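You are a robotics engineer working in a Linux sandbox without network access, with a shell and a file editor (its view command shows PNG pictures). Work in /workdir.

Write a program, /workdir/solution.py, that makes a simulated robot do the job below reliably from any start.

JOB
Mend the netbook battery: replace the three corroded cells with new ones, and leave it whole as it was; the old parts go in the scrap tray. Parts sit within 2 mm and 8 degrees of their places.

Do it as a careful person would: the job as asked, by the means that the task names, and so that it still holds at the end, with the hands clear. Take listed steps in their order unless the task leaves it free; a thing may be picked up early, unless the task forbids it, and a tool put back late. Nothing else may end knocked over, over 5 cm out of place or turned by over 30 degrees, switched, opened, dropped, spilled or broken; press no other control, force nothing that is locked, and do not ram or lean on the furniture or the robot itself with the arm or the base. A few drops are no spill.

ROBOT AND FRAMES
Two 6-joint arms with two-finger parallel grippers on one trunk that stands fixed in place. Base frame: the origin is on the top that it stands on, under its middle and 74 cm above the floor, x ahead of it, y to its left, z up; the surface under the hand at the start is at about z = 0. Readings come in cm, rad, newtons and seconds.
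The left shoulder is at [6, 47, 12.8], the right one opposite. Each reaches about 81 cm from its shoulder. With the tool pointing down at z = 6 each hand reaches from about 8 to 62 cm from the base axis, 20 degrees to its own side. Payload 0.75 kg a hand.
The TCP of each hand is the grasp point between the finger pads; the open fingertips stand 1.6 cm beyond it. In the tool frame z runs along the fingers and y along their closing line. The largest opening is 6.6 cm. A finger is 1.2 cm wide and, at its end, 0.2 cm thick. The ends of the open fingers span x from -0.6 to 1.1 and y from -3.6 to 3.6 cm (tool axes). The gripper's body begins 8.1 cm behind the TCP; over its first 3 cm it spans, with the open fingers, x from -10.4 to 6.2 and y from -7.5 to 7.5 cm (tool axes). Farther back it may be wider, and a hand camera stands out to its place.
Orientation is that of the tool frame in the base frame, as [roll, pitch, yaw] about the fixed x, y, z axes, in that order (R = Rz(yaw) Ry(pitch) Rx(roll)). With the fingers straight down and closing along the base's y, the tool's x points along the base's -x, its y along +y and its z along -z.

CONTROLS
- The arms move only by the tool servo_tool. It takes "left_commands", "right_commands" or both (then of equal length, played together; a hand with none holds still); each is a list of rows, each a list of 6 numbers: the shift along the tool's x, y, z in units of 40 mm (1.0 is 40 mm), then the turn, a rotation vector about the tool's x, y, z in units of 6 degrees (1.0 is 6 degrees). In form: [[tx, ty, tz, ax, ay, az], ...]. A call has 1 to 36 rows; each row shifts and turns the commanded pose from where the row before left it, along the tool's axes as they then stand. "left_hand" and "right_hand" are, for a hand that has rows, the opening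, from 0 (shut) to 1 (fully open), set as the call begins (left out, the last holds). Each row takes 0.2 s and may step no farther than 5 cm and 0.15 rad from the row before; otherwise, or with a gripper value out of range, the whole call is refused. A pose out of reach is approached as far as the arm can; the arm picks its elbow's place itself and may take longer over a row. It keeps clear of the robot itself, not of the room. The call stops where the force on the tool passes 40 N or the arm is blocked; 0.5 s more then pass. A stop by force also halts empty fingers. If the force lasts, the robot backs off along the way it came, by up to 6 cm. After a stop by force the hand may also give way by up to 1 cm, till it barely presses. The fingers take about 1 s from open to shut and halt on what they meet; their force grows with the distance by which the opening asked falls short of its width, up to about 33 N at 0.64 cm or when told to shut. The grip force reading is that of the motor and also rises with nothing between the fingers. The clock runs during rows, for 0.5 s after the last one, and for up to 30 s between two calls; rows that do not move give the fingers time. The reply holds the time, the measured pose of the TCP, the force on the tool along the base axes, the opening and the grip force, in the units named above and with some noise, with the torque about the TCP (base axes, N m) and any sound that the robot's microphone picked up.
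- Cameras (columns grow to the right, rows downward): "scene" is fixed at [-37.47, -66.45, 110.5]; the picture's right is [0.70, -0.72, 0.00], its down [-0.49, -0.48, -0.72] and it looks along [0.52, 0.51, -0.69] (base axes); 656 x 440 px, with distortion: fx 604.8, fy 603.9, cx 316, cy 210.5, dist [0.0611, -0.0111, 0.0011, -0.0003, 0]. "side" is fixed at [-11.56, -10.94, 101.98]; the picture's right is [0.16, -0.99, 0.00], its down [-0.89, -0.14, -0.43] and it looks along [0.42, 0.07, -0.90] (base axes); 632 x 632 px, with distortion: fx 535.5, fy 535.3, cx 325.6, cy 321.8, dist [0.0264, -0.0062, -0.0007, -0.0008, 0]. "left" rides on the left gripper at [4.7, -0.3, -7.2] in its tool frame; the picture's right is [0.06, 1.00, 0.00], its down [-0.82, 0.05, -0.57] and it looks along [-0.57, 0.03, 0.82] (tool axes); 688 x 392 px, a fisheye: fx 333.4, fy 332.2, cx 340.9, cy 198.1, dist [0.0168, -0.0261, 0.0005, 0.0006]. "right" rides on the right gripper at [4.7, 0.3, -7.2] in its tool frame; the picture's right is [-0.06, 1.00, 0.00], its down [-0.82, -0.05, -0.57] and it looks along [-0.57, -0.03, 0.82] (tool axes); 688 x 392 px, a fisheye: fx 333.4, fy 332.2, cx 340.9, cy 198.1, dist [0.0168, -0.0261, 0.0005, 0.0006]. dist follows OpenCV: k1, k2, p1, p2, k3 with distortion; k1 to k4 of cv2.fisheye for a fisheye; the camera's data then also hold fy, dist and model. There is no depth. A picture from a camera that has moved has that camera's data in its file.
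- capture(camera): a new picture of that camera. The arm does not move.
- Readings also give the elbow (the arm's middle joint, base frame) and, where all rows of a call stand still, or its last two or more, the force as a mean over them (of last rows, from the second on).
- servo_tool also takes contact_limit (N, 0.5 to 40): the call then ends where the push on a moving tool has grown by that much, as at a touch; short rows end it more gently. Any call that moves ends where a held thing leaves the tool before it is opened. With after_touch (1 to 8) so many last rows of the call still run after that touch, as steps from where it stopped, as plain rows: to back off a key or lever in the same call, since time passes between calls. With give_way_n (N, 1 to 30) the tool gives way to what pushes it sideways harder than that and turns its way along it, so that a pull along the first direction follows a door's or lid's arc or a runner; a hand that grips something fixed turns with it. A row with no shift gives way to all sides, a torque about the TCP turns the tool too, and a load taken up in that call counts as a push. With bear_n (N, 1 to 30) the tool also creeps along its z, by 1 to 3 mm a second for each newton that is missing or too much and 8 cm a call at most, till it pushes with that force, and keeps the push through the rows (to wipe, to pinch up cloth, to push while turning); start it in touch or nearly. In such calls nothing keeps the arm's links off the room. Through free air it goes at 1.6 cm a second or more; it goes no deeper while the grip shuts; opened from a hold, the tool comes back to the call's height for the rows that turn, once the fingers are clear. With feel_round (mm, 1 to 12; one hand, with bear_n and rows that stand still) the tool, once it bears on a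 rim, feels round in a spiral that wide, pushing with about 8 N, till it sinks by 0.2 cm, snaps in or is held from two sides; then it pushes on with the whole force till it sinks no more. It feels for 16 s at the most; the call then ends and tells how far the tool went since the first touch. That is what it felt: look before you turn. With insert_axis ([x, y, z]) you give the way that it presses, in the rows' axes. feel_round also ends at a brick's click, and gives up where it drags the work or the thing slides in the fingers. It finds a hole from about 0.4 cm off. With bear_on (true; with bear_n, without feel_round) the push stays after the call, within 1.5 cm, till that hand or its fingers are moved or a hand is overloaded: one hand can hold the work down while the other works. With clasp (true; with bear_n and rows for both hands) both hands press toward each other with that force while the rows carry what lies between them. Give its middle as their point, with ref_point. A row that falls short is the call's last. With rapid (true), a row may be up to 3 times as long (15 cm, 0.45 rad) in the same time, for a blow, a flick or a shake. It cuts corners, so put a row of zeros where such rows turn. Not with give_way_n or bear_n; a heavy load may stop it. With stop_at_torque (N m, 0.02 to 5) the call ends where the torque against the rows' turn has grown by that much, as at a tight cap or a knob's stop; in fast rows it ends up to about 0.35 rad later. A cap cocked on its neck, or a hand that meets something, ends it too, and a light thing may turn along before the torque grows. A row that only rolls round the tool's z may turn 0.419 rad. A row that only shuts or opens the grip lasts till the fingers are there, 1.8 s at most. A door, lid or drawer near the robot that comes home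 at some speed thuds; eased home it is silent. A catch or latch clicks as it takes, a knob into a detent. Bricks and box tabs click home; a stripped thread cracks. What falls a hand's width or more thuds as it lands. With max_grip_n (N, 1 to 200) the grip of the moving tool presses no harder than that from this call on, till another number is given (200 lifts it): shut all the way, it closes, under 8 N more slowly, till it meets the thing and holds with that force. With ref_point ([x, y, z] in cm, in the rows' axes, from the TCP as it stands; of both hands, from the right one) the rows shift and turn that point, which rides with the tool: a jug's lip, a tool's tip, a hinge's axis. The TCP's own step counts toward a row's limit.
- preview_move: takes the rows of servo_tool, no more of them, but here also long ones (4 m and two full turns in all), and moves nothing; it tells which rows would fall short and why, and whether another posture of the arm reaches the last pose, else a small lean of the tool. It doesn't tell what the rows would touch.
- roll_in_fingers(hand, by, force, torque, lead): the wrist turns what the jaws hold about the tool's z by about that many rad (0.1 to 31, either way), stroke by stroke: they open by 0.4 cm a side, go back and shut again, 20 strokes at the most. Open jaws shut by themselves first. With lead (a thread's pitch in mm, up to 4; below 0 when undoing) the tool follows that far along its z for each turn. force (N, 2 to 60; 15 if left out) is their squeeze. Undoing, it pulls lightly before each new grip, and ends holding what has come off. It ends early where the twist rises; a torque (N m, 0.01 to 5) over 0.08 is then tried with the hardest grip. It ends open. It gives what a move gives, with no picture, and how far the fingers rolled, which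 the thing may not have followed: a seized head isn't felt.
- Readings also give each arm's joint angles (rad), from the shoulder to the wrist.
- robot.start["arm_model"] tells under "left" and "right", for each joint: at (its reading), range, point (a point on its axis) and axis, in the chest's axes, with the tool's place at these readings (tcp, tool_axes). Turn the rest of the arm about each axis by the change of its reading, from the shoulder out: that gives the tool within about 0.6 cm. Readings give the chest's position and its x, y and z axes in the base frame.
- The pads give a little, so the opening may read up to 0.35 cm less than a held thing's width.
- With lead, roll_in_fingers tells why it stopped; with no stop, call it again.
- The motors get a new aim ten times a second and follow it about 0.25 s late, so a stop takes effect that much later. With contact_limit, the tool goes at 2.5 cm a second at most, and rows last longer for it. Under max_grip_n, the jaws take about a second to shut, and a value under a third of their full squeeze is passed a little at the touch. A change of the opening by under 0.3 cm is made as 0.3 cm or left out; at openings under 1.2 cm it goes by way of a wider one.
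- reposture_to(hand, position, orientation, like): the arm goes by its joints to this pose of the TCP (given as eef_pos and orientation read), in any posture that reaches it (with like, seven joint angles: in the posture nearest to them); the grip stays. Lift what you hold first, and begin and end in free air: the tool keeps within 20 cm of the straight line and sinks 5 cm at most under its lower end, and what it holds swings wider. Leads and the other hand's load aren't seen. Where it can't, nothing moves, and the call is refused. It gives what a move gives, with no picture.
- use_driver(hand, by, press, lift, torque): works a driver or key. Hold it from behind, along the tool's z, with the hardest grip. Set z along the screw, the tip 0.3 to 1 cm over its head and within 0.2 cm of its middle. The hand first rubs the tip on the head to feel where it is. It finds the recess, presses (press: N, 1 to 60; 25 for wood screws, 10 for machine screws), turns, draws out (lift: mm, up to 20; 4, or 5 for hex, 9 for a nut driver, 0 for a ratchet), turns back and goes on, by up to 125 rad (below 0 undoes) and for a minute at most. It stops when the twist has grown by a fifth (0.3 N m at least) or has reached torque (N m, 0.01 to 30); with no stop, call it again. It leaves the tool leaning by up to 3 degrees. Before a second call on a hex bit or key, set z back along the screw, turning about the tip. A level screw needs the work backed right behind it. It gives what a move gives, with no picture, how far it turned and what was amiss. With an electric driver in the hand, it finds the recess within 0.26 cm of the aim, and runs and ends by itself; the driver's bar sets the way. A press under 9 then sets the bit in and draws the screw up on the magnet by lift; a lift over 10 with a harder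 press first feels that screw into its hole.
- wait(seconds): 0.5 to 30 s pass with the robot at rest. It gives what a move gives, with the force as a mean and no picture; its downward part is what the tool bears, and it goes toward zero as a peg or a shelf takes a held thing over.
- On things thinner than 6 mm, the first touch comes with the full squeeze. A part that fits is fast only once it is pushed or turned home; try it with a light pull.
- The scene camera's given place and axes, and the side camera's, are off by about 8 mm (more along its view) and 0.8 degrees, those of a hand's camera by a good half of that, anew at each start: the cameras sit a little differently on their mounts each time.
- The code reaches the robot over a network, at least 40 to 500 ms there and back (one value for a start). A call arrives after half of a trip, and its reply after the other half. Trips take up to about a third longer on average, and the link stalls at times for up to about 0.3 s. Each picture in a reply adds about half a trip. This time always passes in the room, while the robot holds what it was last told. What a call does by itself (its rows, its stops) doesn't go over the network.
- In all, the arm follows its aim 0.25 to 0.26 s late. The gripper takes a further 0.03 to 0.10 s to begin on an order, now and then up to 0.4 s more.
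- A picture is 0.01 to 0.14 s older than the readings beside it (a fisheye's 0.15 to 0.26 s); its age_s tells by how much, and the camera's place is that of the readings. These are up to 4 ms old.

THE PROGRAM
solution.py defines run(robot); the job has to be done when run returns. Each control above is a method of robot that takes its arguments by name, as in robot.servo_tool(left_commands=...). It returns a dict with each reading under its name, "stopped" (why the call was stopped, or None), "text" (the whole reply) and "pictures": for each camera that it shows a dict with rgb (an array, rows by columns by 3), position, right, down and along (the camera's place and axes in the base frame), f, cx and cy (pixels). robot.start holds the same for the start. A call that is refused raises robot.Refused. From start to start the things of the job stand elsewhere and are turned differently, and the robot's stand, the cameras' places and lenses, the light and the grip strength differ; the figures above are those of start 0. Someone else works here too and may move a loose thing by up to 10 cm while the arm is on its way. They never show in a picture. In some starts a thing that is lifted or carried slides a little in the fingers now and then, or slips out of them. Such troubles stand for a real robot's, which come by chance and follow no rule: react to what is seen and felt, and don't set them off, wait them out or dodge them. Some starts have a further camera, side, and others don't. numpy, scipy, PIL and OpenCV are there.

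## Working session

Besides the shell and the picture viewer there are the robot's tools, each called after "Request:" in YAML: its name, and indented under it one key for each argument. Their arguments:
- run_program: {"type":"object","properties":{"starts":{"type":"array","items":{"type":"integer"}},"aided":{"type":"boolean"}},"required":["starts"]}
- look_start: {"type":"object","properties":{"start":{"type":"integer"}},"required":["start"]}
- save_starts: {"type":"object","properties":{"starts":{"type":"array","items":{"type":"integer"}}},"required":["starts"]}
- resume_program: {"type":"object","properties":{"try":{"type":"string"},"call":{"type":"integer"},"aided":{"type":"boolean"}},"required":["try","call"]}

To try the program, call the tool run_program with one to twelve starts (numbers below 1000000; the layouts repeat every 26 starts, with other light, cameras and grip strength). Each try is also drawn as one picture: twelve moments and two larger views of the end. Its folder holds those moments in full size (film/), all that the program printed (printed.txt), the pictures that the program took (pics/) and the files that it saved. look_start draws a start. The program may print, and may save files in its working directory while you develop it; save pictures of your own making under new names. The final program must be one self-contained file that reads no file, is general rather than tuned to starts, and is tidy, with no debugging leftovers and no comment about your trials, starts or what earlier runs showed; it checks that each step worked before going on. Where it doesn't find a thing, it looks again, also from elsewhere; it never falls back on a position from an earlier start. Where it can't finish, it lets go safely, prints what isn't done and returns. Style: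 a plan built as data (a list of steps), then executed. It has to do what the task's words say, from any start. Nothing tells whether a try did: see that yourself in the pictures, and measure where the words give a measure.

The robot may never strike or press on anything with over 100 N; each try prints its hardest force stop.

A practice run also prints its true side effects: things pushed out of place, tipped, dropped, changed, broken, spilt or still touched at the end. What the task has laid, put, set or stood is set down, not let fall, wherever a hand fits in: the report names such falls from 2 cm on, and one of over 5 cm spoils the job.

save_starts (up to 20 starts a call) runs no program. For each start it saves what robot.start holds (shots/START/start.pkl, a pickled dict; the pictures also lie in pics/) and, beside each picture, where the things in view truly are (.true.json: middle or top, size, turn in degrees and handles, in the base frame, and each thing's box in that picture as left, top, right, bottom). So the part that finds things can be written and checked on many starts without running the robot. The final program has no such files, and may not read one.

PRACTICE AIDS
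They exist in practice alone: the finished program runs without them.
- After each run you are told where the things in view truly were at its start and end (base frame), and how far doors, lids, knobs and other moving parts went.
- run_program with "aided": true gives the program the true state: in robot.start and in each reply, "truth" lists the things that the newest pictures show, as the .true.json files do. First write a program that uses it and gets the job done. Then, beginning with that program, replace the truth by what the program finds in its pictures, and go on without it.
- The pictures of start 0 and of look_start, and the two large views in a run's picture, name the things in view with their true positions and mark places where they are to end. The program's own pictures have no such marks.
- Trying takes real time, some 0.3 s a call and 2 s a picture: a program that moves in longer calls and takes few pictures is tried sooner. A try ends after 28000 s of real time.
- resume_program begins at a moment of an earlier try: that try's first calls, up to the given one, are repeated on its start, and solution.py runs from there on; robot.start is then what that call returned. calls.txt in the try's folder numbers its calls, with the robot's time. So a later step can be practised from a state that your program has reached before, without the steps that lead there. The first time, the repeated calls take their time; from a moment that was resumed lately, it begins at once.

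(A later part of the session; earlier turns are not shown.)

```bash
cd /workdir; cat src/50_table.py src/60_worker.py
```

```text
# ---------------------------------------------------------------- finding things on the table

GRID = 0.25  # cm per cell of a map
TABLE = np.array([[-4.0, -28.0], [72.0, 68.0]])  # the part of the table that is mapped
LYING = spread((1.0, 1.0, 0.08), (0.4, 0.3, 6))  # how well the pose of a thing on the table is known
COLOURS = ("wood", "dark", "white", "green", "red", "brown")


def colour_classes(rgb):
    """One layer for each of COLOURS; a pixel may belong to none."""
    r, g, b = np.moveaxis(cv2.GaussianBlur(rgb, (0, 0), 0.8) + 1, -1, 0)
    green = (g > 1.16 * r) & (g > 1.1 * b) & (g - r > 10)
    red = (g < 0.5 * r) & (b > 0.55 * g) & (r > 60)
    grey = (b > 0.74 * r) & ~green
    wood = (g > 0.765 * r) & (g < 0.95 * r) & (b > 0.4 * r) & ~grey & (r > 60)
    brown = (g < 0.765 * r) & ~red & ~grey & (r > 40)
    dark = (grey & (g < 100)) | ((r < 45) & ~green)
    return np.stack([wood, dark, grey & (g >= 100), green, red, brown], -1).astype(np.float32)


def grid_points(area, z):
    x, y = np.meshgrid(*(np.arange(lo, hi, GRID) for lo, hi in area.T), indexing="ij")
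    return np.stack([x, y, np.full_like(x, z)], -1)


def top_view(view, area, z):
    """The picture's colour classes laid on a level plane, and how steeply each place is seen."""
    P = apply(inv(view.T), grid_points(area, z))
    uv = view.project(P)
    seen = view.sees(uv) & (P[..., 2] > 0)
    layers = colour_classes(view.rgb)
    maps = np.dstack([cv2.remap(layers[..., i:i + 3], *np.float32(np.moveaxis(uv, -1, 0)), cv2.INTER_LINEAR)
                      for i in (0, 3)])
    return maps * seen[..., None], seen * (view.T[2, 3] - z) / norm(P, axis=-1)


def disc(cm):
    size = int(cm / GRID) // 2 * 2 + 1
    return cv2.getStructuringElement(cv2.MORPH_ELLIPSE, (size, size))


def broad(mask, cm):
    """The parts of a map that are at least this wide."""
    return cv2.morphologyEx(mask.astype(np.uint8), cv2.MORPH_OPEN, disc(cm)) > 0


def patch(x, y, mirror=False):
    """Sample points over a rectangle, with its mirror images in both axes if asked."""
    lo, hi = box(x, y, 0)[:, :2]
    axes = [np.linspace(a, b, min(int((b - a) / 0.45) + 2, 8)) for a, b in zip(lo, hi)]
    points = np.stack(np.meshgrid(*axes), -1).reshape(-1, 2)
    return np.concatenate([points * flip for flip in ((1, 1), (1, -1), (-1, 1), (-1, -1))])[::3] if mirror else points


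class Kind:
    """How one kind of thing looks and is held.

    pattern lists (colours, weight, points) as seen from above on the level pattern_z; its first entry covers the
    middle. rest_z is the origin's height on the table. The fingertips hold it at the height pinch, where it is
    width wide."""

    def __init__(self, name, model, boxes, pattern, pattern_z, period=180, rest_z=0.0, width=0.0, pinch=0.0,
                 least_in_view=0.5):
        self.name, self.model, self.boxes, self.pattern, self.pattern_z = name, model, boxes, pattern, pattern_z
        self.period, self.rest_z, self.width, self.pinch = period, rest_z, width, pinch
        self.least_in_view = least_in_view
        self.half, self.top = np.max(boxes, (0, 1))[:2], np.max(boxes, (0, 1))[2]


def cell_kind(name, wrapper, colours, weight, pinch):
    around = np.r_[patch((0, 3), (1.7, 2.1), True), patch((4.2, 4.6), (0, 0.5), True)]
    pattern = [(colours, weight, patch((-2.9, 2.1), 0.5)), (["red"], 0.75 - weight, patch((2.7, 3.1), 0.45)),
               (["wood", "dark"], 0.25, around)]
    return Kind(name, cell_model(wrapper), CELL_BOXES, pattern, 1.0, 360, CELL_RADIUS, 1.8, pinch, 0.85)


LABELLED = [(["white"], 0.35, patch(5.4, 1.0)), (["dark"], 0.4, patch((6.7, 10.6), (0.2, 1.3), True)),
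            (["wood"], 0.25, patch((0, 10), (4.6, 5.0), True))]
PACK = Kind("battery", pack_model, PACK_BOXES, LABELLED, 3.4)
LID = Kind("lid", lid_model, LID_BOXES, LABELLED, 2.5, width=3.6, pinch=0.7)
CASE = Kind("case", case_model([]), CASE_BOXES,
            [(["dark", "green", "brown", "red"], 0.25, patch(6, 0.7)),
             (["dark"], 0.25, patch((0, 11), (1.3, 1.6), True)), (["dark"], 0.25, patch((11.4, 13.2), (0, 0.9), True)),
             (["wood"], 0.25, np.r_[patch((0, 12), (3.2, 3.6), True), patch((14.6, 15), (0, 1), True)])], 0.9)
BOARD = Kind("board", board_model, [PLATE, BLOCK],
             [(["white"], 0.3, patch(0.9, 0.3)), (["green"], 0.45, patch((2.3, 7.5), (0.1, 0.6), True)),
              (["wood"], 0.25, patch((0, 7), (1.7, 2.1), True))], 0.5, width=1.41, pinch=0.48)
NEW_CELL = cell_kind("new cell", "green", ["green"], 0.5, -0.38)
OLD_CELL = cell_kind("corroded cell", "spotted", ["brown", "white"], 0.3, -0.46)
TRAY = Kind("scrap tray", tray_model, TRAY_BOXES,
            [(["red", "brown", "white", "dark"], 0.1, patch(3, 4)),
             (["red"], 0.55, np.r_[patch((4.7, 5.1), (0, 5.2), True), patch((0, 4.2), (5.7, 6.1), True)]),
             (["wood"], 0.35, np.r_[patch((6.3, 6.7), (0, 5.2), True), patch((0, 4.2), (7.3, 7.7), True)])], 2.0)


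def pattern_matches(view, kind, area, most=5):
    """Poses on the table where the picture's colours suit this kind of thing, the best first."""
    layers, steep = top_view(view, area, kind.pattern_z)
    seen = steep > 0.3
    maps = [layers[..., [COLOURS.index(c) for c in colours]].sum(-1) * seen for colours, _, _ in kind.pattern]
    backdrop = broad(layers[..., 1:3].sum(-1) > 0.5, 9)
    key = cv2.dilate(np.uint8((maps[0] > 0.5) & ~backdrop), disc(0.8)) > 0
    centres = np.argwhere(key[::2, ::2]) * 2
    yaws = np.arange(0, kind.period, 5.0)
    score = np.zeros((len(yaws), len(centres)))
    pad = int(16 / GRID)
    for (_, weight, points), match in zip(kind.pattern, maps):
        votes = np.pad(2 * match - seen, pad).astype(np.float32)
        stride = (votes.shape[1], 1)
        for row, yaw in zip(score, yaws):
            offsets = np.rint(points @ turn(Z, yaw)[:2, :2].T / GRID).astype(int) @ stride
            row += weight * votes.ravel()[((centres + pad) @ stride)[:, None] + offsets].mean(1)
    found = []
    while len(centres) and len(found) < most and score.max() > 0.35:
        i, j = np.unravel_index(score.argmax(), score.shape)
        found.append(flat(*(area[0] + centres[j] * GRID), yaws[i], kind.rest_z))
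        local = (centres - centres[j]) * GRID @ turn(Z, yaws[i])[:2, :2]
        score[:, (np.abs(local) < kind.boxes[0][1, :2] + 0.4).all(1)] = 0
    return found


def fit_near(view, model, place, sd, search=(0.8, 0.8, 0, 6)):
    """Fits a model round a place in the base frame; search gives the range in x, y, z and yaw."""
    prior = inv(view.T) @ place
    fine = max(0.05, 0.006 * norm(prior[:3, 3]))
    ranges = {0: (search[0], 2 * fine), 1: (search[1], fine), 2: (search[2], 0.7), 5: (np.radians(search[3]), 0.015)}
    fit = fit_pose(view, prior, model, sd, search_pose(view, prior, model, ranges))
    fit.place = view.T @ fit.T
    return fit


def sound(fit, within=0.15, count=30):
    return fit.share > 0.6 and fit.count > count and fit.sd[:2].max() < within


def sightings(view, kind, model=None, rough=False):
    """Fits of all things of a kind in this picture; rough allows for an uncalibrated arm or a thing that lies high."""
    sd, search = (spread(1.5, 4), (1.6, 1.0, 2.8, 5)) if rough else (LYING, (0.9, 0.8, 0, 7))
    fits = [fit_near(view, model or kind.model, T, sd, search) for T in pattern_matches(view, kind, TABLE)]
    return [fit for fit in fits if sound(fit, 0.3) and fit.in_view > kind.least_in_view]


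def face(fit, place):
    """Turns the fit of a thing whose ends look alike so that it points the way of this place."""
    if fit.place[:3, 0] @ place[:3, 0] < 0:
        flip = np.diag([-1.0, -1.0, 1.0, -1.0, -1.0, 1.0])
        fit.T, fit.place, fit.cov = fit.T @ flat(0, 0, 180), fit.place @ flat(0, 0, 180), flip @ fit.cov @ flip
    return fit


def distance_map(mask):
    """How far each place is from the mask; negative inside it."""
    outside, inside = (cv2.distanceTransform(np.uint8(m), cv2.DIST_L2, 5) for m in (~mask, mask))
    return (outside - inside) * GRID


def map_values(values, points):
    ij = np.clip(np.rint((points[..., :2] - TABLE[0]) / GRID).astype(int), 0, np.array(values.shape) - 1)
    return values[ij[..., 0], ij[..., 1]]


def box_gap(place, half, points):
    """How far points lie beside a rectangle of these half sizes."""
    return norm(np.maximum(np.abs(apply(inv(place), points)[..., :2]) - half, 0), axis=-1)


class Table:
    """Where the table is bare, and how far each place is from the walls, the leaflet and other tall things."""

    def __init__(self, views=()):
        self.points = grid_points(TABLE, 0.0)
        wood, low = np.zeros((2,) + self.points.shape[:2], bool)
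        for view in views:
            layers, steep = top_view(view, TABLE, 0.0)
            wood |= broad((layers[..., 0] > 0.6) & (steep > 0.45), 1.0)
            low |= broad((layers[..., 4:].sum(-1) > 0.5) & (steep > 0.45), 2.5)
        labels = cv2.connectedComponents(np.uint8(wood))[1]
        self.bare = wood & (labels == np.bincount(labels.ravel(), wood.ravel()).argmax())
        self.from_tall = distance_map(broad(~self.bare & ~low, 7.5))

    def free_places(self, thing, others):
        """Places where a long thing could lie with room for the fingers, the nearest and roomiest first."""
        taken = ~self.bare
        for other in others:
            taken |= box_gap(other.place, other.kind.half, self.points) == 0
        room = distance_map(taken)
        centres = self.points[::4, ::4].reshape(-1, 3)
        length, width = thing.kind.half
        found = []
        for angle in (0, -20, 20, -45, 45, -70, 70, 90):
            yaw = yaw_of(thing.place) + angle
            spine = np.linspace(-1, 1, 15)[:, None] * (length - width / 2) * turn(Z, yaw)[:, 0]
            gap = map_values(room, centres[:, None] + spine).min(1) - width
            cost = 0.2 * norm(centres - thing.place[:3, 3], axis=1) + 0.03 * abs(angle) - 6 * np.minimum(gap, 3.2)
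            found += [(cost[i], *centres[i, :2], yaw) for i in np.flatnonzero(gap > 1.2)]
        return (flat(x, y, yaw, thing.kind.rest_z) for _, x, y, yaw in sorted(found)[:1500])
# ---------------------------------------------------------------- handling things

CARRY_Z, HOVER_Z = 4.0, 6.0  # heights of a carried thing's underside and of empty fingertips on the way
HAND = np.array([(x, side * y, z) for x, y, z in ((-10.4, 2.5, -8), (-10.4, 2.5, -12), (6.2, 2.5, -7), (3, 7, -8),
                                                  (-3, 7, -8), (0, 4, -22), (-4, 0, -22), (4, 0, -22))
                 for side in (-1, 1)])
HUBS = [(22, 22), (26, 32), (18, 14), (32, 14), (32, 26), (28, 42), (22, 6)]
SWEEP = [grasp((26, y, 23), 90, lean) for y, lean in ((30, 0), (40, 0), (20, 0), (14, 10), (9, 22), (4, 35), (2, 45))]
NEAR = spread((0.5, 0.5, 0.12), (0.4, 0.3, 4))  # how well a thing's pose is known once it has been found
JUST_SEEN = spread((0.04, 0.2, 0.08), (0.3, 0.3, 1.5))
HELD = spread((0.6, 0.08, 0.4), (0.7, 8, 1.5))  # how far a thing may sit from where the fingers took it
GRIP_FORCE, MOST_LEAN = 30, 33
CELL_OPENING = 2.05  # fingers that open wider beside a cell wedge between the case's walls


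def at_height(T, z):
    """The tool pose with its fingertips at this height."""
    return raised(T, z - apply(T, TIP)[2])


def corners(boxes):
    return np.array([(x, y, z) for b in boxes for x in b[:, 0] for y in b[:, 1] for z in b[:, 2]])


def misplacement(place, goal):
    """How far a thing is from its goal: in cm along it, across it and above it, and its slope in degrees."""
    T = inv(goal) @ place
    return np.r_[np.abs(T[:2, 3]), T[2, 3], np.degrees(np.arcsin(abs(T[2, 0])))]


class Thing:
    """A part and where it is; it goes along with the case or the tray while it lies in one."""

    def __init__(self, kind, place, inside=None):
        self.kind = kind
        self.put(place, inside)

    def put(self, place, inside):
        self.inside, self.offset = inside, inv(inside.place) @ place if inside else place

    @property
    def place(self):
        return self.inside.place @ self.offset if self.inside else self.offset

    def covers(self, other):
        """Whether the other thing's middle lies within this one's outline."""
        return box_gap(self.place, self.kind.half, other.place[:3, 3]) == 0


class Worker:
    """Finds, takes, carries and sets down things with the left hand."""

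    def __init__(self, robot):
        readings = dict(robot.start)
        self.arm, self.helper = Arm(robot, readings, "left"), Arm(robot, readings, "right")
        self.table = Table()
        self.things, self.case, self.poles = [], None, ()
        self.held, self.hold = None, None  # the thing in the fingers and its pose in the tool frame
        self.hold_seen = False

    # ------------------------------------------------------------ moving

    def clearance(self, *poses):
        """How far the hand stays from tall things at these poses."""
        points = HAND if self.held is None else np.r_[HAND, apply(self.hold, corners(self.held.kind.boxes))]
        return min(map_values(self.table.from_tall, apply(T, points)).min() for T in poses)

    def roominess(self, *poses):
        """The clearance at these poses as far as it matters; none where they are out of reach."""
        return min(self.clearance(*poses), 2.5) if self.arm.reaches(*poses, margin=0.15) else -np.inf

    def go(self, *targets, **options):
        """Moves through the targets; where the arm is stopped, it backs off."""
        start = self.arm.pose
        if not self.arm.move(*targets, **options):
            here = self.arm.pose
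            back = to_twist(inv(here) @ start)
            self.arm.play([here @ from_twist(back * min(1.0, 4 / norm(back[:3])))])
            raise Trouble("the arm was stopped on its way")

    def settle(self, target, **options):
        if not self.arm.settle(target, **options):
            raise Trouble("the arm was stopped")

    def route_room(self, route):
        path = [self.arm.q]
        try:
            for target in route:
                path += self.arm.body.path(path[-1], target, 3.0, 12.0)
        except Trouble:
            return -np.inf
        if min(map(self.arm.body.room, path[1:])) < 0:
            return -np.inf
        return self.clearance(*(self.arm.body.forward(q)[0] for q in path))

    def travel(self, target, **options):
        """Goes to a pose above the parts, by a detour where the straight way passes something tall."""
        start = self.arm.pose
        needed = min(2.0, self.clearance(start, target)) - 0.5
        z = max(apply(T, TIP)[2] for T in (start, target))
        best = [target]
        room = self.route_room(best)
        for hub in sorted(HUBS, key=lambda hub: norm(hub - start[:2, 3]) + norm(hub - target[:2, 3])):
            if room >= needed:
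                break
            route = [pose(T[:3, :3], np.r_[hub, z] - T[:3, :3] @ TIP) for T in (start, target)] + [target]
            room, best = max((room, best), (self.route_room(route), route), key=lambda option: option[0])
        self.go(*best, cm=2.2 if self.held else 3.0, **options)

    def over(self, target):
        """The pose above this one at which the hand, with what it holds, clears all the parts."""
        if self.held is None:
            return at_height(target, HOVER_Z)
        return raised(target, CARRY_Z - apply(target @ self.hold, corners(self.held.kind.boxes))[:, 2].min())

    def rise(self):
        target = self.over(self.arm.pose)
        if target[2, 3] > self.arm.pose[2, 3]:
            self.go(target, cm=0.8)

    # ------------------------------------------------------------ looking

    def model(self, thing):
        if thing.kind is not CASE:
            return thing.kind.model
        contents = [b + part.offset[:3, 3] for part in self.things if part.inside is thing for b in part.kind.boxes]
        return case_model(contents, self.poles)

    def look(self):
        """A new picture; a held thing is measured in it and then blanked out."""
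        view = self.arm.look()
        if apart(self.helper.pose, view.tool) < 12:
            view = view.without(inv(view.T) @ self.helper.pose, SHUT_FINGERS)
        if self.held is None:
            return view
        kind = self.held.kind
        if self.arm.opening < kind.width - 0.5:
            raise Trouble(f"the {kind.name} slipped out of the fingers")
        prior = inv(self.arm.mount) @ self.hold
        start = search_pose(view, prior, kind.model, {0: (1.2, 0.1), 2: (0.7, 0.1), 4: (0.25, 0.025)})
        fit = fit_pose(view, prior, kind.model, HELD, start)
        self.hold_seen = sound(fit, 0.3)
        if self.hold_seen:
            self.hold = self.arm.mount @ fit.T
        self.held.put(view.tool @ self.hold, None)
        return view.without(inv(self.arm.mount) @ self.hold, kind.boxes)

    def refit(self, thing, view, just_seen=False):
        """Measures a thing anew; tells whether the picture shows it about where it was.

        Of a thing just seen, the sides will do."""
        if just_seen:
            fit = fit_near(view, self.model(thing), thing.place, JUST_SEEN, (0, 0.4, 0, 2))
        else:
            above = thing.place[2, 3] - thing.kind.rest_z
            fit = fit_near(view, self.model(thing), raised(thing.place, -above * (above < 0.25)), NEAR)
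        found = sound(fit, 0.3, 10) if just_seen else sound(fit)
        if found:
            thing.put(levelled(fit.place), thing.inside)
        return found

    def unclaimed(self, fit, thing):
        return all(apart(fit.place, other.place) > 1.2 for other in self.things
                   if other is not thing and other.kind is thing.kind)

    def recognise(self, thing, view):
        """Looks for a thing all over this picture; tells whether it is there."""
        for rough in (False, True) if thing.kind.width else (False,):
            fits = [fit for fit in sightings(view, thing.kind, self.model(thing), rough) if self.unclaimed(fit, thing)]
            if fits:
                fit = min(fits, key=lambda fit: apart(fit.place, thing.place))
                thing.put(levelled((fit if thing.kind.period == 360 else face(fit, thing.place)).place), None)
                return True
        return False

    def vantage(self, target):
        """This pose, or where there is no room for it, one that looks at the same spot more from the side."""
        tip = apply(target, TIP)
        spot = shift(*tip[:2])
        for angle in (0, 12, 24, 36):
            for axis in (X, -X, Y, -Y):
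                T = at_height(spot @ pose(turn(axis, angle)) @ inv(spot) @ target, tip[2])
                if self.arm.reaches(T, margin=0.12) and self.clearance(T) > 1.0:
                    return T
        return target

    def lookout(self, place, back):
        """A pose from which the camera looks down on this place from well above."""
        for nearer in (0, 8, 16):
            for lean in (0, 15, -15, 30, 45):
                target = grasp((place[0, 3] - nearer, place[1, 3] + 0.42 * lean - back, 18), 90, lean)
                if self.roominess(target) > 1.5:
                    return target
        return SWEEP[0]

    def find(self, thing):
        """Looks for a thing from above its last place, and then all over the table."""
        for target in [self.lookout(thing.place, back) for back in (6, 13, -1)] + SWEEP:
            self.travel(target, opening=FULL_OPENING)
            if self.recognise(thing, self.look()):
                return
        raise Trouble(f"the {thing.kind.name} is not to be found")

    def watch(self, thing, viewpoint, **options):
        """Measures a thing from a viewpoint given in its own frame, following it if it has moved; returns the view."""
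        for _ in range(5):
            before = thing.place
            self.travel(before @ viewpoint if self.held else self.vantage(before @ viewpoint), **options)
            view = self.look()
            if not self.refit(thing, view):
                if self.held:
                    raise Trouble(f"the {thing.kind.name} is not where it was")
                self.find(thing)
            elif apart(thing.place, before) < 0.6:
                return view
        raise Trouble(f"the {thing.kind.name} cannot be measured")

    # ------------------------------------------------------------ taking

    def close_on(self, thing, grip, measured):
        """Sinks from above to a grip given in the thing's frame; measured is the thing that the camera goes by."""
        kind = thing.kind
        above = kind.top - kind.pinch + 0.5
        self.settle(raised(thing.place @ grip, above), opening=kind.width + (1.0 if kind is LID else 0.7))
        if not self.refit(measured, self.look(), just_seen=True):
            raise Trouble(f"the {measured.kind.name} is not where it was")
        target = thing.place @ grip
        self.settle(raised(target, above - 0.2))
        if kind.period == 360 and self.case.covers(thing):
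            self.go(raised(target, 0.5), cm=0.6, free=False)
            self.arm.grip(CELL_OPENING)
        self.go(target, cm=0.6, free=False)
        if self.arm.error(target)[2] < -0.35:
            raise Trouble(f"the fingers do not get down beside the {kind.name}")
        if abs(self.arm.grip(0, max_grip_n=GRIP_FORCE) - (kind.width - 0.12)) > 0.25:
            raise Trouble(f"the fingers missed the {kind.name}")

    def have(self, thing):
        """Notes that the fingers hold this thing, which they have squared and centred."""
        T = inv(self.arm.pose) @ thing.place
        x = unit(T[:3, 0] * (1, 0, 1))
        y = Y * np.sign(T[1, 1])
        self.held, self.hold = thing, pose(np.c_[x, y, np.cross(x, y)], T[:3, 3] * (1, 0, 1))
        thing.put(thing.place, None)

    def take(self, thing, choose_grip):
        """Picks a thing up; choose_grip gives the tool's pose in its frame once it is known where it lies."""
        measured = self.case if thing.inside is self.case else thing
        for _ in range(3):
            before, grip = thing.place, choose_grip()
            viewpoint = inv(measured.place) @ self.over(before @ grip)
            self.watch(measured, viewpoint, opening=thing.kind.width + 3)
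            if apart(thing.place, before) < 1.0:
                break
        self.close_on(thing, grip, measured)
        self.have(thing)
        self.rise()
        self.look()

    # ------------------------------------------------------------ setting down

    def tool_for(self, goal):
        """The tool's pose that has the held thing at this goal, but leans no more than the hand has room for."""
        T = goal @ inv(self.hold)
        lean = np.degrees(np.arcsin(T[2, 0]))
        return T @ shift(*TIP) @ pose(turn(Y, np.clip(lean, -MOST_LEAN, MOST_LEAN) - lean)) @ shift(*-TIP)

    def lower(self, goal, tolerance, short=-0.1):
        """Lets the held thing down till it is that short of its goal; tells whether it got there, or else lifts it."""
        self.go(raised(self.tool_for(goal), short), cm=0.3, free=False)
        self.look()
        if (misplacement(self.held.place, raised(goal, max(short, 0))) < tolerance).all():
            return True
        self.rise()
        return False

    def let_go(self, inside):
        """Opens the fingers a little and lifts them off."""
        thing, self.held = self.held, None
        thing.put(levelled(self.arm.pose @ self.hold), inside)
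        self.arm.grip(CELL_OPENING if thing.kind is NEW_CELL else thing.kind.width + 0.55, rows=3)
        self.rise()
        return thing

    def park(self):
        """Sets the held thing down on a bare part of the table."""
        thing = self.held
        for _ in range(4):
            for goal in self.table.free_places(thing, [other for other in self.things if other is not thing]):
                target = self.tool_for(goal)
                if self.arm.reaches(target, self.over(target), margin=0.25) and self.clearance(target) > 2.5:
                    break
            else:
                break
            self.travel(self.over(target))
            self.look()
            self.go(raised(self.tool_for(goal), 0.8), cm=1.0)
            if self.lower(goal, (1.0, 1.0, 0.3, 2.5)):
                self.let_go(None)
                return self.refit(thing, self.look())
            self.table.bare &= box_gap(goal, thing.kind.half, self.table.points) > 0
        raise Trouble(f"there is no room for the {thing.kind.name}")

    def seat(self, seat, entry, tolerance):
        """Puts the held thing in its seat in the case, whose guides begin entry above the seat."""
        thing, case = self.held, self.case
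        for _ in range(3):
            if not np.allclose(self.tool_for(seat), seat @ inv(self.hold)):
                raise Trouble(f"the {thing.kind.name} has swung round in the fingers")
            # The held thing hides its seat, so the case is first measured from beside its end.
            hand = inv(case.place) @ self.over(case.place @ seat @ inv(self.hold))
            end = 9.0 * np.sign(hand[0, 0]) if thing.kind is not NEW_CELL else seat[0, 3]
            asides = [shift(end - apply(hand, TIP)[0], y, 1.0) @ hand for y in (-4.2, 4.2)]
            self.watch(case, max(asides, key=lambda T: self.roominess(case.place @ T)))
            self.travel(case.place @ hand)
            above = max(entry + 0.6, thing.kind.rest_z + 3.0 - seat[2, 3] if thing.kind is LID else 0)
            self.settle(raised(case.place @ seat @ inv(self.hold), above))
            view = self.look()
            if not self.hold_seen:
                raise Trouble(f"the {thing.kind.name} cannot be measured in the fingers")
            if thing.kind is not LID and not self.refit(case, view, just_seen=True):
                raise Trouble("the case is not where it was")
            target = raised(case.place @ seat @ inv(self.hold), entry)
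            self.settle(raised(target, 0.4))
            if not (self.arm.line_up(raised(target, -0.1), self.hold[:3, 3]) and self.arm.sink(target[2, 3] - 0.4)):
                raise Trouble("the arm was stopped")
            short = max(0.05, 0.8 - apply(seat @ inv(self.hold), TIP)[2])
            if self.lower(case.place @ seat, tolerance, short):
                return self.let_go(case)
        raise Trouble(f"the {thing.kind.name} does not go into its seat")
```

```bash
cd /workdir; cat src/70_job.py; cat dev/logger.py dev/spy.py; cat dev/rp.py; cat dev/n.sh dev/s.sh dev/tr.sh
```

```text
# ---------------------------------------------------------------- the job

HELPER_REST = grasp((28, -34, 22))
# Viewpoints in the battery's frame, whose x points towards the right arm.
CALIBRATION = [grasp((6, 0, 14), 180, 20), grasp((0, -4, 14), 90, 5), grasp((-8, 0, 7)), grasp((9, 0, 6), 180)]
END_VIEW = grasp((9.5, 0, 9), 180)
EAR = np.array([11.95, 0.0, 0.85])
EAR_PRESSES = [grasp(EAR, yaw, lean, spin) for lean in (44, 39) for yaw in (0, 8, -8, 16, -16, -24) for spin in (90, -90)]
HELPER_VIEWS = [grasp((12, 0, 14), -35, 45, -35), grasp((12, 0, 13), 8, 48, -45), grasp((13, 0, 12), 0, 50, 55)]
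PULL_GRIP = grasp((10.0, 0, LID.pinch), 180, 20)
FINGERS_OUTSIDE = np.array([(x, side * y, z) for x, y, z in ((-0.1, 1.4, 1.45), (1.0, 1.4, 1.45), (-0.3, 1.7, 0.4),
                                                             (1.2, 1.7, 0.4), (-0.5, 2.0, -0.6), (1.5, 2.0, -0.6),
                                                             (0.4, 2.4, -2), (0.4, 5.6, -4.3), (-10.4, 2.5, -8))
                            for side in (-1, 1)])


def seat_view(x):
    return grasp((x - 0.5, 0, 7), 180, 20)


def cell_seat(index, pole=1):
    return flat(SEAT_X[index], 0, 90 - 90 * pole, SEAT_Z)


class Job(Worker):
    """The steps of the repair. Each may be begun anew after trouble, and checks its result."""

    # ------------------------------------------------------------ getting ready

    def clear_helper(self):
        helper = self.helper
        if apply(helper.pose, TIP)[2] < 8:
            helper.move(raised(helper.pose, 1.5), cm=0.4, rest=0, free=False)
            helper.move(helper.pose @ shift(z=-8), rest=0)
        if apart(helper.pose, HELPER_REST) > 3 and not helper.move(at_height(helper.pose, 18), HELPER_REST):
            raise Trouble("the right hand does not get out of the way")

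    def calibrate(self, arm, views, place, known):
        """Finds an arm's errors from its pictures of the battery; returns the battery's place."""
        pairs = [(view, face(fit, place)) for view in views for fit in sightings(view, PACK, rough=True)[:1]]
        before = arm.body
        for first in range(len(pairs) - 2):
            found, misfit = arm.calibrate(pairs[first:], place if known else flat(*pairs[-1][1].place[:2, 3],
                                          yaw_of(pairs[-1][1].place)), known)
            if misfit < 2.0:
                return found
        arm.body = before
        raise Trouble("the pictures of the battery do not agree")

    def survey(self):
        """Maps the table, calibrates the left arm on the battery, and finds the tray and the new cells."""
        arm = self.arm
        self.clear_helper()
        views = []
        for target in SWEEP:
            self.go(target, opening=FULL_OPENING)
            views.append(self.look())
        arm.fit_camera(views)
        self.table = Table(views)
        fits = [fit for view in views for fit in sightings(view, PACK, rough=True)]
        if not fits:
            raise Trouble("the battery is not to be found")
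        best = face(max(fits, key=lambda fit: fit.count), flat(0, 0, -90)).place
        self.case = Thing(PACK, flat(*best[:2, 3], yaw_of(best)))
        close = []
        for viewpoint in CALIBRATION:
            self.travel(self.vantage(self.case.place @ viewpoint))
            close.append(self.look())
        self.case.put(self.calibrate(arm, views + close, self.case.place, False), None)
        for view in views:
            arm.place(view)
        self.table = Table(views)
        self.lid, self.board = (Thing(kind, self.case.place @ seat, self.case)
                                for kind, seat in ((LID, LID_SEAT), (BOARD, BOARD_SEAT)))
        self.old = [Thing(OLD_CELL, self.case.place @ cell_seat(i), self.case) for i in range(3)]
        self.things = [self.case, self.lid, self.board] + self.old
        self.tray, = self.collect(TRAY, 1, views)
        self.new = self.collect(NEW_CELL, 3, views)

    def collect(self, kind, count, views):
        """So many things of a kind, from these pictures or else from new ones."""
        found = []
        for fit in sorted((fit for view in views for fit in sightings(view, kind)),
                          key=lambda fit: -fit.share * fit.in_view / (0.1 + fit.sd[:2].max())):
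            if len(found) < count and all(apart(fit.place, thing.place) > 1.6 for thing in found):
                found.append(Thing(kind, levelled(fit.place)))
        self.things += found
        while len(found) < count:
            found.append(Thing(kind, raised(self.case.place, kind.rest_z)))
            self.find(found[-1])
            self.things.append(found[-1])
        return found

    # ------------------------------------------------------------ opening

    def hold_case_down(self):
        """Calibrates the right arm on the battery, then presses its shut fingers on the case's ear."""
        helper, case = self.helper, self.case

        def merit(target):
            room = min(helper.body.room(helper.body.solve(raised(case.place @ target, z))) for z in (0, 6))
            return 12 * min(room, 0.25) + min(self.clearance(case.place @ target), 2.0)

        press = max(EAR_PRESSES, key=merit)
        views = []
        for viewpoint in HELPER_VIEWS + [raised(press, 6)]:
            if helper.reaches(case.place @ viewpoint):
                if not helper.move(case.place @ viewpoint, opening=FULL_OPENING):
                    raise Trouble("the right hand does not get to the battery")
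                views.append(helper.look())
        if not views:
            raise Trouble("the battery is out of the right hand's reach")
        helper.fit_camera(views)
        press = self.calibrate(helper, views, case.place, True) @ press
        if not (helper.move(raised(press, 4), opening=0) and helper.settle(raised(press, 0.5))
                and helper.move(raised(press, 0.05), cm=0.2, free=False) and helper.push(-14 * Z, 4)):
            raise Trouble("the right hand does not get to the case's ear")
        if abs(helper.error(press)[2]) > 0.45:
            raise Trouble("the right fingers missed the case's ear")

    def pull_lid(self):
        """Pulls harder and harder till the lid pops, and holds the case down to match."""
        arm, helper = self.arm, self.helper
        arm.heard, start = "", arm.pose
        for _ in range(10):
            if not arm.push(3.5 * Z):
                break
            if arm.has_heard("pop") or helper.has_heard("pop"):
                return
            if -helper.reading("contact_force")[2] > -28:
                helper.push(-3 * Z)
        self.go(start, cm=0.3, free=False)
        raise Trouble("the lid does not come off")

    def take_lid_off(self):
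        case, lid = self.case, self.lid
        if lid.inside is not case:
            return
        self.watch(case, END_VIEW)
        self.travel(self.vantage(case.place @ grasp((-10, 0, 8), 180, 10)))
        self.hold_case_down()
        self.watch(case, at_height(PULL_GRIP, 6.5), opening=FULL_OPENING)
        self.close_on(lid, PULL_GRIP, case)
        start = self.arm.pose
        self.pull_lid()
        case.kind = CASE
        lid.put(self.arm.pose @ inv(start) @ lid.place, None)
        self.have(lid)
        self.go(raised(start, 1.2), self.over(start), cm=0.4, free=False)
        self.clear_helper()
        self.look()
        self.park()

    def lift_board_out(self):
        if self.board.inside is self.case:
            self.watch(self.case, END_VIEW, opening=FULL_OPENING)
            self.take(self.board, lambda: grasp((0, 0, BOARD.pinch), 180))
            self.park()

    # ------------------------------------------------------------ the cells

    def tray_place(self):
        """Where the held cell can be set down lowest in the tray, and with the most room left for the others."""
        others = [cell.offset for cell in self.old if cell.inside is self.tray]
        body = [(x, y, z) for x in np.linspace(-3.25, 3.25, 7) for y, z in ((-0.9, 0), (0, -0.9), (0.9, 0))]
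        points = np.r_[apply(inv(self.hold), FINGERS_OUTSIDE), body]
        centres = np.array([(x, y, TRAY_FLOOR + CELL_RADIUS) for x in np.arange(-3, 3.1, 0.5)
                            for y in np.arange(-3.5, 3.6, 0.5)])
        options = []
        for yaw in range(0, 360, 10):
            for roll in (0, -15, 15, -30, 30, -45, 45):
                R = turn(Z, yaw) @ turn(X, roll)
                P = centres[:, None] + points @ R.T
                ground = np.where((np.abs(P[..., :2]) < (4.4, 5.4)).all(-1), TRAY_FLOOR, 2.6)
                for other in others:
                    ground = np.maximum(ground, 2.2 * (box_gap(other, OLD_CELL.half, P) < 0.35))
                lift = np.maximum((ground - P[..., 2]).max(1), 0)
                cost = 10 * lift + 0.02 * abs(roll) + 0.03 * abs(wrap(yaw, 90)) + 0.5 * abs(R[1, 0])
                cost += 0.2 * np.abs(centres @ R[:, 0]) - 0.2 * np.abs(centres @ turn(Z, yaw)[:, 1])
                options += [(cost[i], R, centres[i] + lift[i] * Z) for i in np.argsort(cost)[:40]]
        for _, R, centre in sorted(options, key=lambda option: option[0]):
            goal = self.tray.place @ pose(R, centre)
            target = goal @ inv(self.hold)
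            if (norm(apply(target, WRIST) - self.arm.body.shoulder) < 59
                    and self.arm.reaches(target, self.over(target), margin=0.05) and self.clearance(target) > 0.5):
                return goal
        raise Trouble("the scrap tray is out of reach")

    def scrap(self, index):
        cell, tray = self.old[index], self.tray
        if cell.inside is tray:
            return
        self.watch(tray, inv(tray.place) @ self.lookout(tray.place, 6), opening=FULL_OPENING)
        if cell.inside is self.case:
            self.watch(self.case, END_VIEW)
        self.take(cell, lambda: self.cell_grip(cell, None, (20, 0)))
        for _ in range(2):
            self.travel(raised(self.over(self.tray_place() @ inv(self.hold)), 0.5))
            if not self.refit(tray, self.look(), just_seen=True):
                raise Trouble("the scrap tray is not where it was")
            goal = self.tray_place()
            self.travel(self.over(goal @ inv(self.hold)))
            self.settle(raised(goal @ inv(self.hold), 2.2), within=0.25)
            if self.lower(goal, (1.0, 1.0, 0.6, 12)):
                self.let_go(tray)
                return
        raise Trouble("the corroded cell does not get down into the tray")

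    def read_poles(self):
        """Reads from the marks on the case's floor which way round each cell belongs."""
        poles = []
        for x in SEAT_X:
            view = self.watch(self.case, seat_view(x), opening=FULL_OPENING)
            marks = [apply(inv(view.T) @ self.case.place, patch(0.2, 0.1) @ np.eye(3)[:2] + (x + side * MARK_X, 0, FLOOR_Z))
                     for side in (1, -1)]
            red = [np.mean(view.sample(view.project(mark)) @ (1, -1, 0)) for mark in marks]
            if max(red) < 25 or min(red) > max(red) / 2:
                raise Trouble("the pole marks cannot be read")
            poles.append(1 if red[0] > red[1] else -1)
        self.poles = poles

    def cell_grip(self, cell, seat, leans):
        """The grip on a cell that leaves the hand the most room, there and at its seat."""
        options = []
        for yaw in (0, 180):
            for rank, lean in enumerate(leans):
                for side_lean in (0,) if cell.inside else (0, -15, 15):
                    grip = grasp((0, 0, cell.kind.pinch), yaw, lean)
                    targets = [cell.place @ pose(turn(X, side_lean)) @ grip]
                    targets += [] if seat is None else [self.case.place @ seat @ grip]
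                    if self.arm.reaches(*targets, *map(self.over, targets), margin=0.15):
                        cost = 0.5 * rank + 0.06 * abs(side_lean) - 2 * min(self.clearance(*targets), 2.5)
                        options.append((cost + 0.3 * targets[-1][1, 0], inv(cell.place) @ targets[0]))
        if not options:
            raise Trouble(f"a {cell.kind.name} is out of reach")
        return min(options, key=lambda option: option[0])[1]

    def check_seated(self, thing, seat, tolerance):
        """Looks whether a thing that was let go lies in its seat."""
        thing.put(self.case.place @ seat, self.case)
        view = self.watch(self.case, seat_view(seat[0, 3]), opening=FULL_OPENING)
        fit = fit_near(view, thing.kind.model, thing.place, spread(0.5, (1, 6, 4)), (0.8, 0.5, 0.7, 4))
        if not (sound(fit) and (misplacement(fit.place, thing.place) < tolerance).all()):
            thing.put(levelled(fit.place) if sound(fit) else thing.place, None)
            raise Trouble(f"the {thing.kind.name} does not lie in its seat")

    def fit_cell(self, index):
        seat, tolerance = cell_seat(index, self.poles[index]), (0.4, 0.3, 0.3, 6)
        goal = self.case.place @ seat
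        cell = min((cell for cell in self.new if cell.inside is None), key=lambda cell: apart(cell.place, goal))
        self.watch(self.case, END_VIEW, opening=FULL_OPENING)
        self.take(cell, lambda: self.cell_grip(cell, seat, (0, 20, -15, 28, -28)))
        self.seat(seat, 2.5, tolerance)
        self.check_seated(cell, seat, tolerance)

    # ------------------------------------------------------------ closing

    def long_grip(self, thing, seat, x):
        """A grip on the board or the lid, x from its middle towards the camera."""
        options = []
        for end in (1, -1):
            for lean in (0, 20):
                grip = grasp((end * x, 0, thing.kind.pinch), 90 + 90 * end, lean)
                targets = [thing.place @ grip, self.case.place @ seat @ grip]
                if self.arm.reaches(*targets, *map(self.over, targets), margin=0.15):
                    options.append((0.02 * lean - end - 2 * min(self.clearance(*targets), 2.5), grip))
        if not options:
            raise Trouble(f"the {thing.kind.name} is out of reach")
        return min(options, key=lambda option: option[0])[1]

    def put_board_back(self):
        tolerance = (0.3, 0.25, 0.25, 2)
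        self.watch(self.case, END_VIEW, opening=FULL_OPENING)
        self.take(self.board, lambda: self.long_grip(self.board, BOARD_SEAT, 0.0))
        self.seat(BOARD_SEAT, 0.7, tolerance)
        self.check_seated(self.board, BOARD_SEAT, tolerance)

    def put_lid_on(self):
        self.watch(self.case, END_VIEW, opening=FULL_OPENING)
        self.take(self.lid, lambda: self.long_grip(self.lid, LID_SEAT, 3.0))
        self.seat(LID_SEAT, 0.9, (0.3, 0.25, 0.5, 2))
        self.case.kind = PACK

    def press_lid(self):
        arm, case = self.arm, self.case
        self.watch(case, END_VIEW, opening=FULL_OPENING)
        for x in (0.0, 7.0, -7.0):
            top = case.place @ grasp((x, 0, 3.45), 180)
            self.travel(raised(top, 1.5), opening=0)
            self.settle(raised(top, 0.6))
            arm.heard = ""
            self.go(top, cm=0.2, free=False)
            for _ in range(9):
                if not arm.push(-4 * Z) or arm.has_heard("click", "snap"):
                    break
            self.go(raised(top, 1.0), cm=0.3, free=False)
            if arm.has_heard("click", "snap"):
                return
        raise Trouble("the lid does not click")

    def withdraw(self):
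        self.rise()
        self.travel(SWEEP[0], opening=FULL_OPENING)

    # ------------------------------------------------------------ after trouble

    def recover(self):
        """Gets both hands empty and clear of the parts."""
        arm = self.arm
        if self.held and arm.opening < self.held.kind.width - 0.5:
            self.held.put(flat(*(arm.pose @ self.hold)[:2, 3], yaw_of(arm.pose @ self.hold), self.held.kind.rest_z), None)
            self.held = None
        if self.held is None and arm.reading("grip_force") > 5:
            arm.grip(arm.opening + 0.37, rows=3)
        self.rise()
        self.clear_helper()
        if self.held:
            self.park()

    def give_up(self):
        self.recover()
        self.withdraw()


PLAN = [
    ("look over the table", Job.survey),
    ("take the lid off", Job.take_lid_off),
    ("lift the board out", Job.lift_board_out),
    *[(f"put corroded cell {i + 1} in the scrap tray", Job.scrap, i) for i in range(3)],
    ("read the pole marks", Job.read_poles),
    *[(f"lay new cell {i + 1} in, red end to plus", Job.fit_cell, i) for i in range(3)],
    ("put the board back", Job.put_board_back),
    ("put the lid on", Job.put_lid_on),
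    ("press the lid till it clicks", Job.press_lid),
    ("take the hands away", Job.withdraw),
]
ATTEMPTS = 4


def attempt(job, title, action, *arguments):
    """Does one step, anew after trouble; tells whether it worked."""
    for tried in range(ATTEMPTS):
        try:
            if tried:
                job.recover()
            action(job, *arguments)
            return True
        except Trouble as trouble:
            print(f"{title}: {trouble}")
    return False


def run(robot):
    job = Job(robot)
    for done, step in enumerate(PLAN):
        if not attempt(job, *step):
            attempt(job, "let go", Job.give_up)
            print("Not done:", "; ".join(title for title, *_ in PLAN[done:]))
            return
    print("The battery is mended.")
class Logged:
    def __init__(s, robot):
        s._r = robot; s.start = robot.start; s.Refused = robot.Refused; s.n = 0
        s._f = open('log.pkl', 'wb'); s._put('start', {}, robot.start)
    def _put(s, name, kw, r):
        r = dict(r)
        if 'pictures' in r:
            r['pictures'] = {c: {**p, 'rgb': cv2.imencode('.png', np.ascontiguousarray(p['rgb']))[1]} for c, p in r['pictures'].items()}
        pickle.dump((name, kw, r), s._f); s._f.flush()
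    def __getattr__(s, name):
        def f(**kw):
            r = getattr(s._r, name)(**kw); s.n += 1; s._put(name, kw, r); return r
        return f
import pickle, traceback, time
np.set_printoptions(precision=2, suppress=True, linewidth=200)
def deg(v): return np.r_[v[:3], np.degrees(v[3:])]
_notes = None; _rob = None; _job = None
def note(*a):
    print(f'[{_rob.n}]', *a, file=_notes); _notes.flush()
def _p(T): return '(%.2f %.2f %.2f y%.1f p%.1f)' % (*T[:3, 3], yaw_of(T), np.degrees(np.arcsin(np.clip(T[2, 0], -1, 1))))
def _f(f): return 'sh %.2f iv %.2f n %d sd %s' % (f.share, f.in_view, f.count, f.sd[:3])
def _wrap(cls, name, after):
    old = getattr(cls, name)
    def new(self, *a, **k):
        r = old(self, *a, **k); after(self, r, *a, **k); return r
    setattr(cls, name, new)
FITS = []
_fit_pose = fit_pose
def fit_pose(view, prior, model, sd, start=None, **k):
    f = _fit_pose(view, prior, model, sd, start, **k); f.prior = prior; FITS.append((_rob.n if _rob else -1, view, model, f))
    if isinstance(_rob, Logged): del FITS[:-12]
    elif _rob is not None: FITS[:] = [x for x in FITS if x[0] in _rob.keep or x[0] > _rob.n - 6]
    return f
def _last():
    f = FITS[-1][3]; return _f(f) + ' d ' + str(deg(to_twist(inv(f.prior) @ f.T)))
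_wrap(Worker, 'refit', lambda s, r, thing, *a, **k: note('  refit', thing.kind.name, 'OK' if r else 'FAIL', _p(thing.place), _last()))
_look = Worker.look
def look(s):
    try: return _look(s)
    finally:
        if s.held and FITS and FITS[-1][0] == _rob.n: note('  hold', s.held.kind.name, 'w %.2f' % s.arm.opening, _last())
Worker.look = look
_wrap(Arm, 'settle', lambda s, r, target, *a, **k: note('   settle', s.side[0], 'z %.2f' % apply(target, TIP)[2], deg(s.error(target))[[0, 1, 2, 5]]))
_wrap(Arm, 'push', lambda s, r, force, *a: note('   push', s.side[0], force[2], 'tip', apply(s.pose, TIP), s.reading('contact_force'), s.heard, r))
_wrap(Arm, 'grip', lambda s, r, *a, **k: note('   grip', a, r))
_wrap(Arm, 'calibrate', lambda s, r, pairs, *a: note('  calibrate', s.side, len(pairs), _p(r[0]), 'chi %.2f' % r[1]))
_wrap(Arm, 'fit_camera', lambda s, r, V: note('  camera', s.side, np.array([f[3].share for f in FITS[-len(V):]]), deg(to_twist(inv(s.stated_mount) @ s.mount))))
_wrap(Arm, 'play', lambda s, r, *a, **k: r or note('   STOP', s.side, s.readings['stopped'], [l for l in s.readings['text'].splitlines() if 'reach' in l]))
_wrap(Worker, 'lower', lambda s, r, goal, *a: note('  lower', r, _p(goal), misplacement(s.held.place, goal)))
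_wrap(Worker, 'recognise', lambda s, r, thing, v: note('  recognise', thing.kind.name, r, _p(thing.place)))
_wrap(Job, 'check_seated', lambda s, r, thing, seat, *a: note('  seated', misplacement(FITS[-1][1].T @ FITS[-1][3].T, s.case.place @ seat), _f(FITS[-1][3])))
_wrap(Job, 'survey', lambda s, r: note('  things', [(t.kind.name, _p(t.place)) for t in [s.tray] + s.new]))
_lu = {}
def _after_lu(s, r, target, point):
    _lu['t'] = (target, point); note('   lineup', deg(s.error(target, point)))
_wrap(Arm, 'line_up', _after_lu)
_wrap(Arm, 'sink', lambda s, r, z: note('   sink dz %.2f' % (s.pose[2, 3] - z), deg(s.error(*_lu['t'])), s.reading('contact_force')))
_rec = Job.recover
def _recover(s):
    note('RECOVER')
    try: _rec(s)
    except Trouble as t:
        note('TROUBLE', t, [f'{f.name}:{f.lineno}' for f in traceback.extract_tb(t.__traceback__)][1:]); raise
Job.recover = _recover
_attempt = attempt
def attempt(job, title, action, *a):
    global _job
    _job = job
    def act(job, *a):
        note('STEP', title, 't %.0f' % job.arm.readings['clock'])
        try: action(job, *a)
        except Trouble as t:
            note('TROUBLE', t, [f'{f.name}:{f.lineno}' for f in traceback.extract_tb(t.__traceback__)][1:]); raise
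    return _attempt(job, title, act, *a)
_run = run
def run(robot, log=True):
    global _notes, _rob
    _rob = Logged(robot) if log else robot
    _notes = open('notes.txt' if log else '/tmp/notes.txt', 'w')
    _run(_rob)
_print = print
def print(*a, **k):
    if 'file' in k: return _print(*a, **k)
    _print(' '.join(map(str, a))[:75])
"""Offline replay of a logged run with the current src: from rp import *; replay('015_start0'); show([...])"""
import sys, glob, os; sys.path.insert(0,'/workdir/dev')
from tools import load
from lib import draw as _d, grid, save
import lib
class End(Exception): pass
class Fake:
    class Refused(Exception): pass
    def __init__(s, L, upto, keep): s.keep=keep; s.L=L; s.n=0; s.start=L[0][2]; s.upto=upto
    def __getattr__(s, name):
        def f(**kw):
            if s.n+1>=len(s.L) or s.n>=s.upto: raise End('log ends')
            n,k,r=s.L[s.n+1]
            if n!=name: raise End(f'diverged at {s.n+1}: {name} vs {n}')
            s.n+=1; return r
        return f
def replay(run, upto=10**9, own=True, keep=()):
    """own: use the solution.py stored with the run; otherwise current src"""
    G={}; L=load('/workdir/runs/'+run)
    src=open(f'/workdir/runs/{run}/solution.py').read() if own else ''.join(open(f).read() for f in sorted(glob.glob('/workdir/src/*.py'))+['/workdir/dev/logger.py','/workdir/dev/spy.py'])
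    exec(compile(src,'sol','exec'),G)
    try: G['run'](Fake(L,upto,keep),False)
    except End as e: print(e)
    G['L']=L
    return G
def show(G, calls, name='view/a.png', s=1.0, cols=2, crop=None, last=9):
    ims=[]
    for c in calls:
        F=[f for f in G['FITS'] if f[0]==c][-last:]
        import cv2
        im=lib.draw(F[-1][1] if len(F)==1 else F[0][1],[],s,crop=None)
        for _,v,model,f in F:
            im2=lib.draw(v,[(f.T,model)],s); base=lib.draw(v,[],s); m=(im2!=base).any(-1); im[m]=im2[m]
        if crop: im=im[int(crop[1]*s):int(crop[3]*s),int(crop[0]*s):int(crop[2]*s)].copy()
        cv2.putText(im,str(c)+' '+' '.join('%.2f'%f[3].share for f in F),(4,14),0,0.5,(255,255,0),1); ims.append(im)
    save(name,grid(ims,min(cols,len(ims))))
if __name__=='__main__':
    calls=[int(a) for a in sys.argv[2].split(',')]
    G=replay(sys.argv[1],max(calls),keep=calls); s=float(sys.argv[3]) if len(sys.argv)>3 else 1.0
    crop=[int(a) for a in sys.argv[4].split(',')] if len(sys.argv)>4 else None
    show(G,calls,s=s,crop=crop,cols=int(sys.argv[5]) if len(sys.argv)>5 else 2)
#!/bin/bash
# usage: n.sh run [grep -v pattern] [from line]
cd /workdir; grep -v -E "${2:-XXXX}" runs/$1/notes.txt | tail -n +${3:-1} | sed -E 's/ +/ /g; s/\[ /[/g; s/\b0\././g' | cut -c1-220
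#!/bin/bash
# usage: s.sh run 'from pattern' ['exclude regex'] [lines]
cd /workdir; dev/n.sh $1 "${3:-settle|push|grip}" | awk -v p="$2" '$0~p{f=1} f' | sed -E 's/ sd \[[^]]*\]//; s/ p-?\.0\)/)/' | head -${4:-150}
#!/bin/bash
# usage: tr.sh run pattern before [exclude] [max]
cd /workdir; dev/n.sh $1 "${4:-XXXX}" | sed -E 's/ sd \[[^]]*\]//; s/ p-?0?\.0\)/)/' | grep -m ${5:-9} -B $3 -E "TROUBLE.*$2" | sed -E "s/ \['.*//"
```

```bash
cd /workdir; dev/tr.sh 028_start123 'scrap tray is not' 4 'settle|push|grip' 3; echo; dev/tr.sh 028_start121 'do not agree' 5 'settle|push|grip' 3
```

```text
[122] refit case OK (25.52 27.54 .10 y-90.1) sh .97 iv .40 n 67 d [.01 -.02 -.02 .01 -.04 . ]
[129] hold corroded cell w 1.68 sh .83 iv .72 n 66 d [-.13 .03 .08 . -2.93 -.47]
[131] hold corroded cell w 1.68 sh .85 iv .74 n 67 d [. -.04 -.14 -. 1.53 .96]
[131] refit scrap tray FAIL (21.04 2.44 -.01 y121.2) sh .00 iv .41 n 44 d [.04 -.05 -.13 .03 .04 .32]
[131] TROUBLE the scrap tray is not where it was
--
[148] refit corroded cell OK (31.33 7.13 .80 y122.0) sh .93 iv 1.00 n 99 d [.01 -.02 -.03 . -.02 .13]
[155] hold corroded cell w 1.68 sh .93 iv .75 n 75 d [-.05 -.02 .02 -. -2.57 .42]
[157] hold corroded cell w 1.68 sh .81 iv .75 n 64 d [-. -. -.08 . .97 .49]
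[157] refit scrap tray FAIL (21.01 2.46 -.01 y121.2) sh .00 iv .45 n 47 d [. -.06 -.12 -.09 .05 -.09]
[157] TROUBLE the scrap tray is not where it was
--
[173] refit corroded cell OK (31.11 7.11 .83 y122.0) sh .94 iv 1.00 n 100 d [. -.04 -.03 . -.03 .22]
[180] hold corroded cell w 1.67 sh .97 iv .73 n 75 d [-.05 -.02 -. -. -2.81 .05]
[182] hold corroded cell w 1.67 sh .85 iv .72 n 64 d [-.01 -.01 -.1 . 2.08 .56]
[182] refit scrap tray FAIL (21.02 2.48 .01 y121.2) sh .00 iv .47 n 46 d [. -.03 -.14 -.12 .05 -.1 ]
[182] TROUBLE the scrap tray is not where it was

[15] camera left [.22 .5 .5 .5 .81 .95 .98] [-.1 .13 .27 -.25 -.44 -.24]
[23] calibrate left 7 (35.03 27.46 .00 y-90.5) chi .67
[23] STEP take the lid off t 43
[25] refit battery OK (35.03 27.48 -.00 y-90.5) sh 1.00 iv .94 n 307 d [-.02 -.01 -. .08 .06 -. ]
[35] camera right [.98 .5 .56 .89] [.32 .66 -.51 .02 .48 .21]
[35] TROUBLE the pictures of the battery do not agree
[35] RECOVER
[38] STEP take the lid off t 90
[40] refit battery OK (35.01 27.49 -.02 y-90.5) sh .99 iv .91 n 308 d [-.01 -.02 -.02 .12 .07 .01]
[50] camera right [.98 .5 .61 .95] [.32 .67 -.51 .05 .49 .22]
[50] TROUBLE the pictures of the battery do not agree
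```

```bash
cd /workdir; python3 dev/rp.py 028_start123 131 1.0 && cp view/a.png view/b.png; python3 dev/rp.py 028_start121 29,31,33,35 0.8; grep -n -i capture runs/028_start121/calls.txt | sed -n 10,22p
```

```text
put corroded cell 2 in the scrap tray: the scrap tray is not where it was
log ends
take the lid off: the pictures of the battery do not agree
log ends
21:21 36.6 s capture
23:23 43.6 s capture
25:25 49.8 s capture
28:28 60.3 s capture
31:31 72.8 s capture
33:33 77.5 s capture
35:35 80.5 s capture
40:40 92.8 s capture
43:43 103.2 s capture
46:46 115.8 s capture
48:48 120.4 s capture
50:50 123.4 s capture
55:55 135.6 s captureTraceback (most recent call last):
  File "/workdir/dev/rp.py", line 41, in <module>
    show(G,calls,s=s,crop=crop,cols=int(sys.argv[5]) if len(sys.argv)>5 else 2)
    ~~~~^^^^^^^^^^^^^^^^^^^^^^^^^^^^^^^^^^^^^^^^^^^^^^^^^^^^^^^^^^^^^^^^^^^^^^^
  File "/workdir/dev/rp.py", line 31, in show
    im=lib.draw(F[-1][1] if len(F)==1 else F[0][1],[],s,crop=None)
                                           ~^^^
IndexError: list index out of range
```

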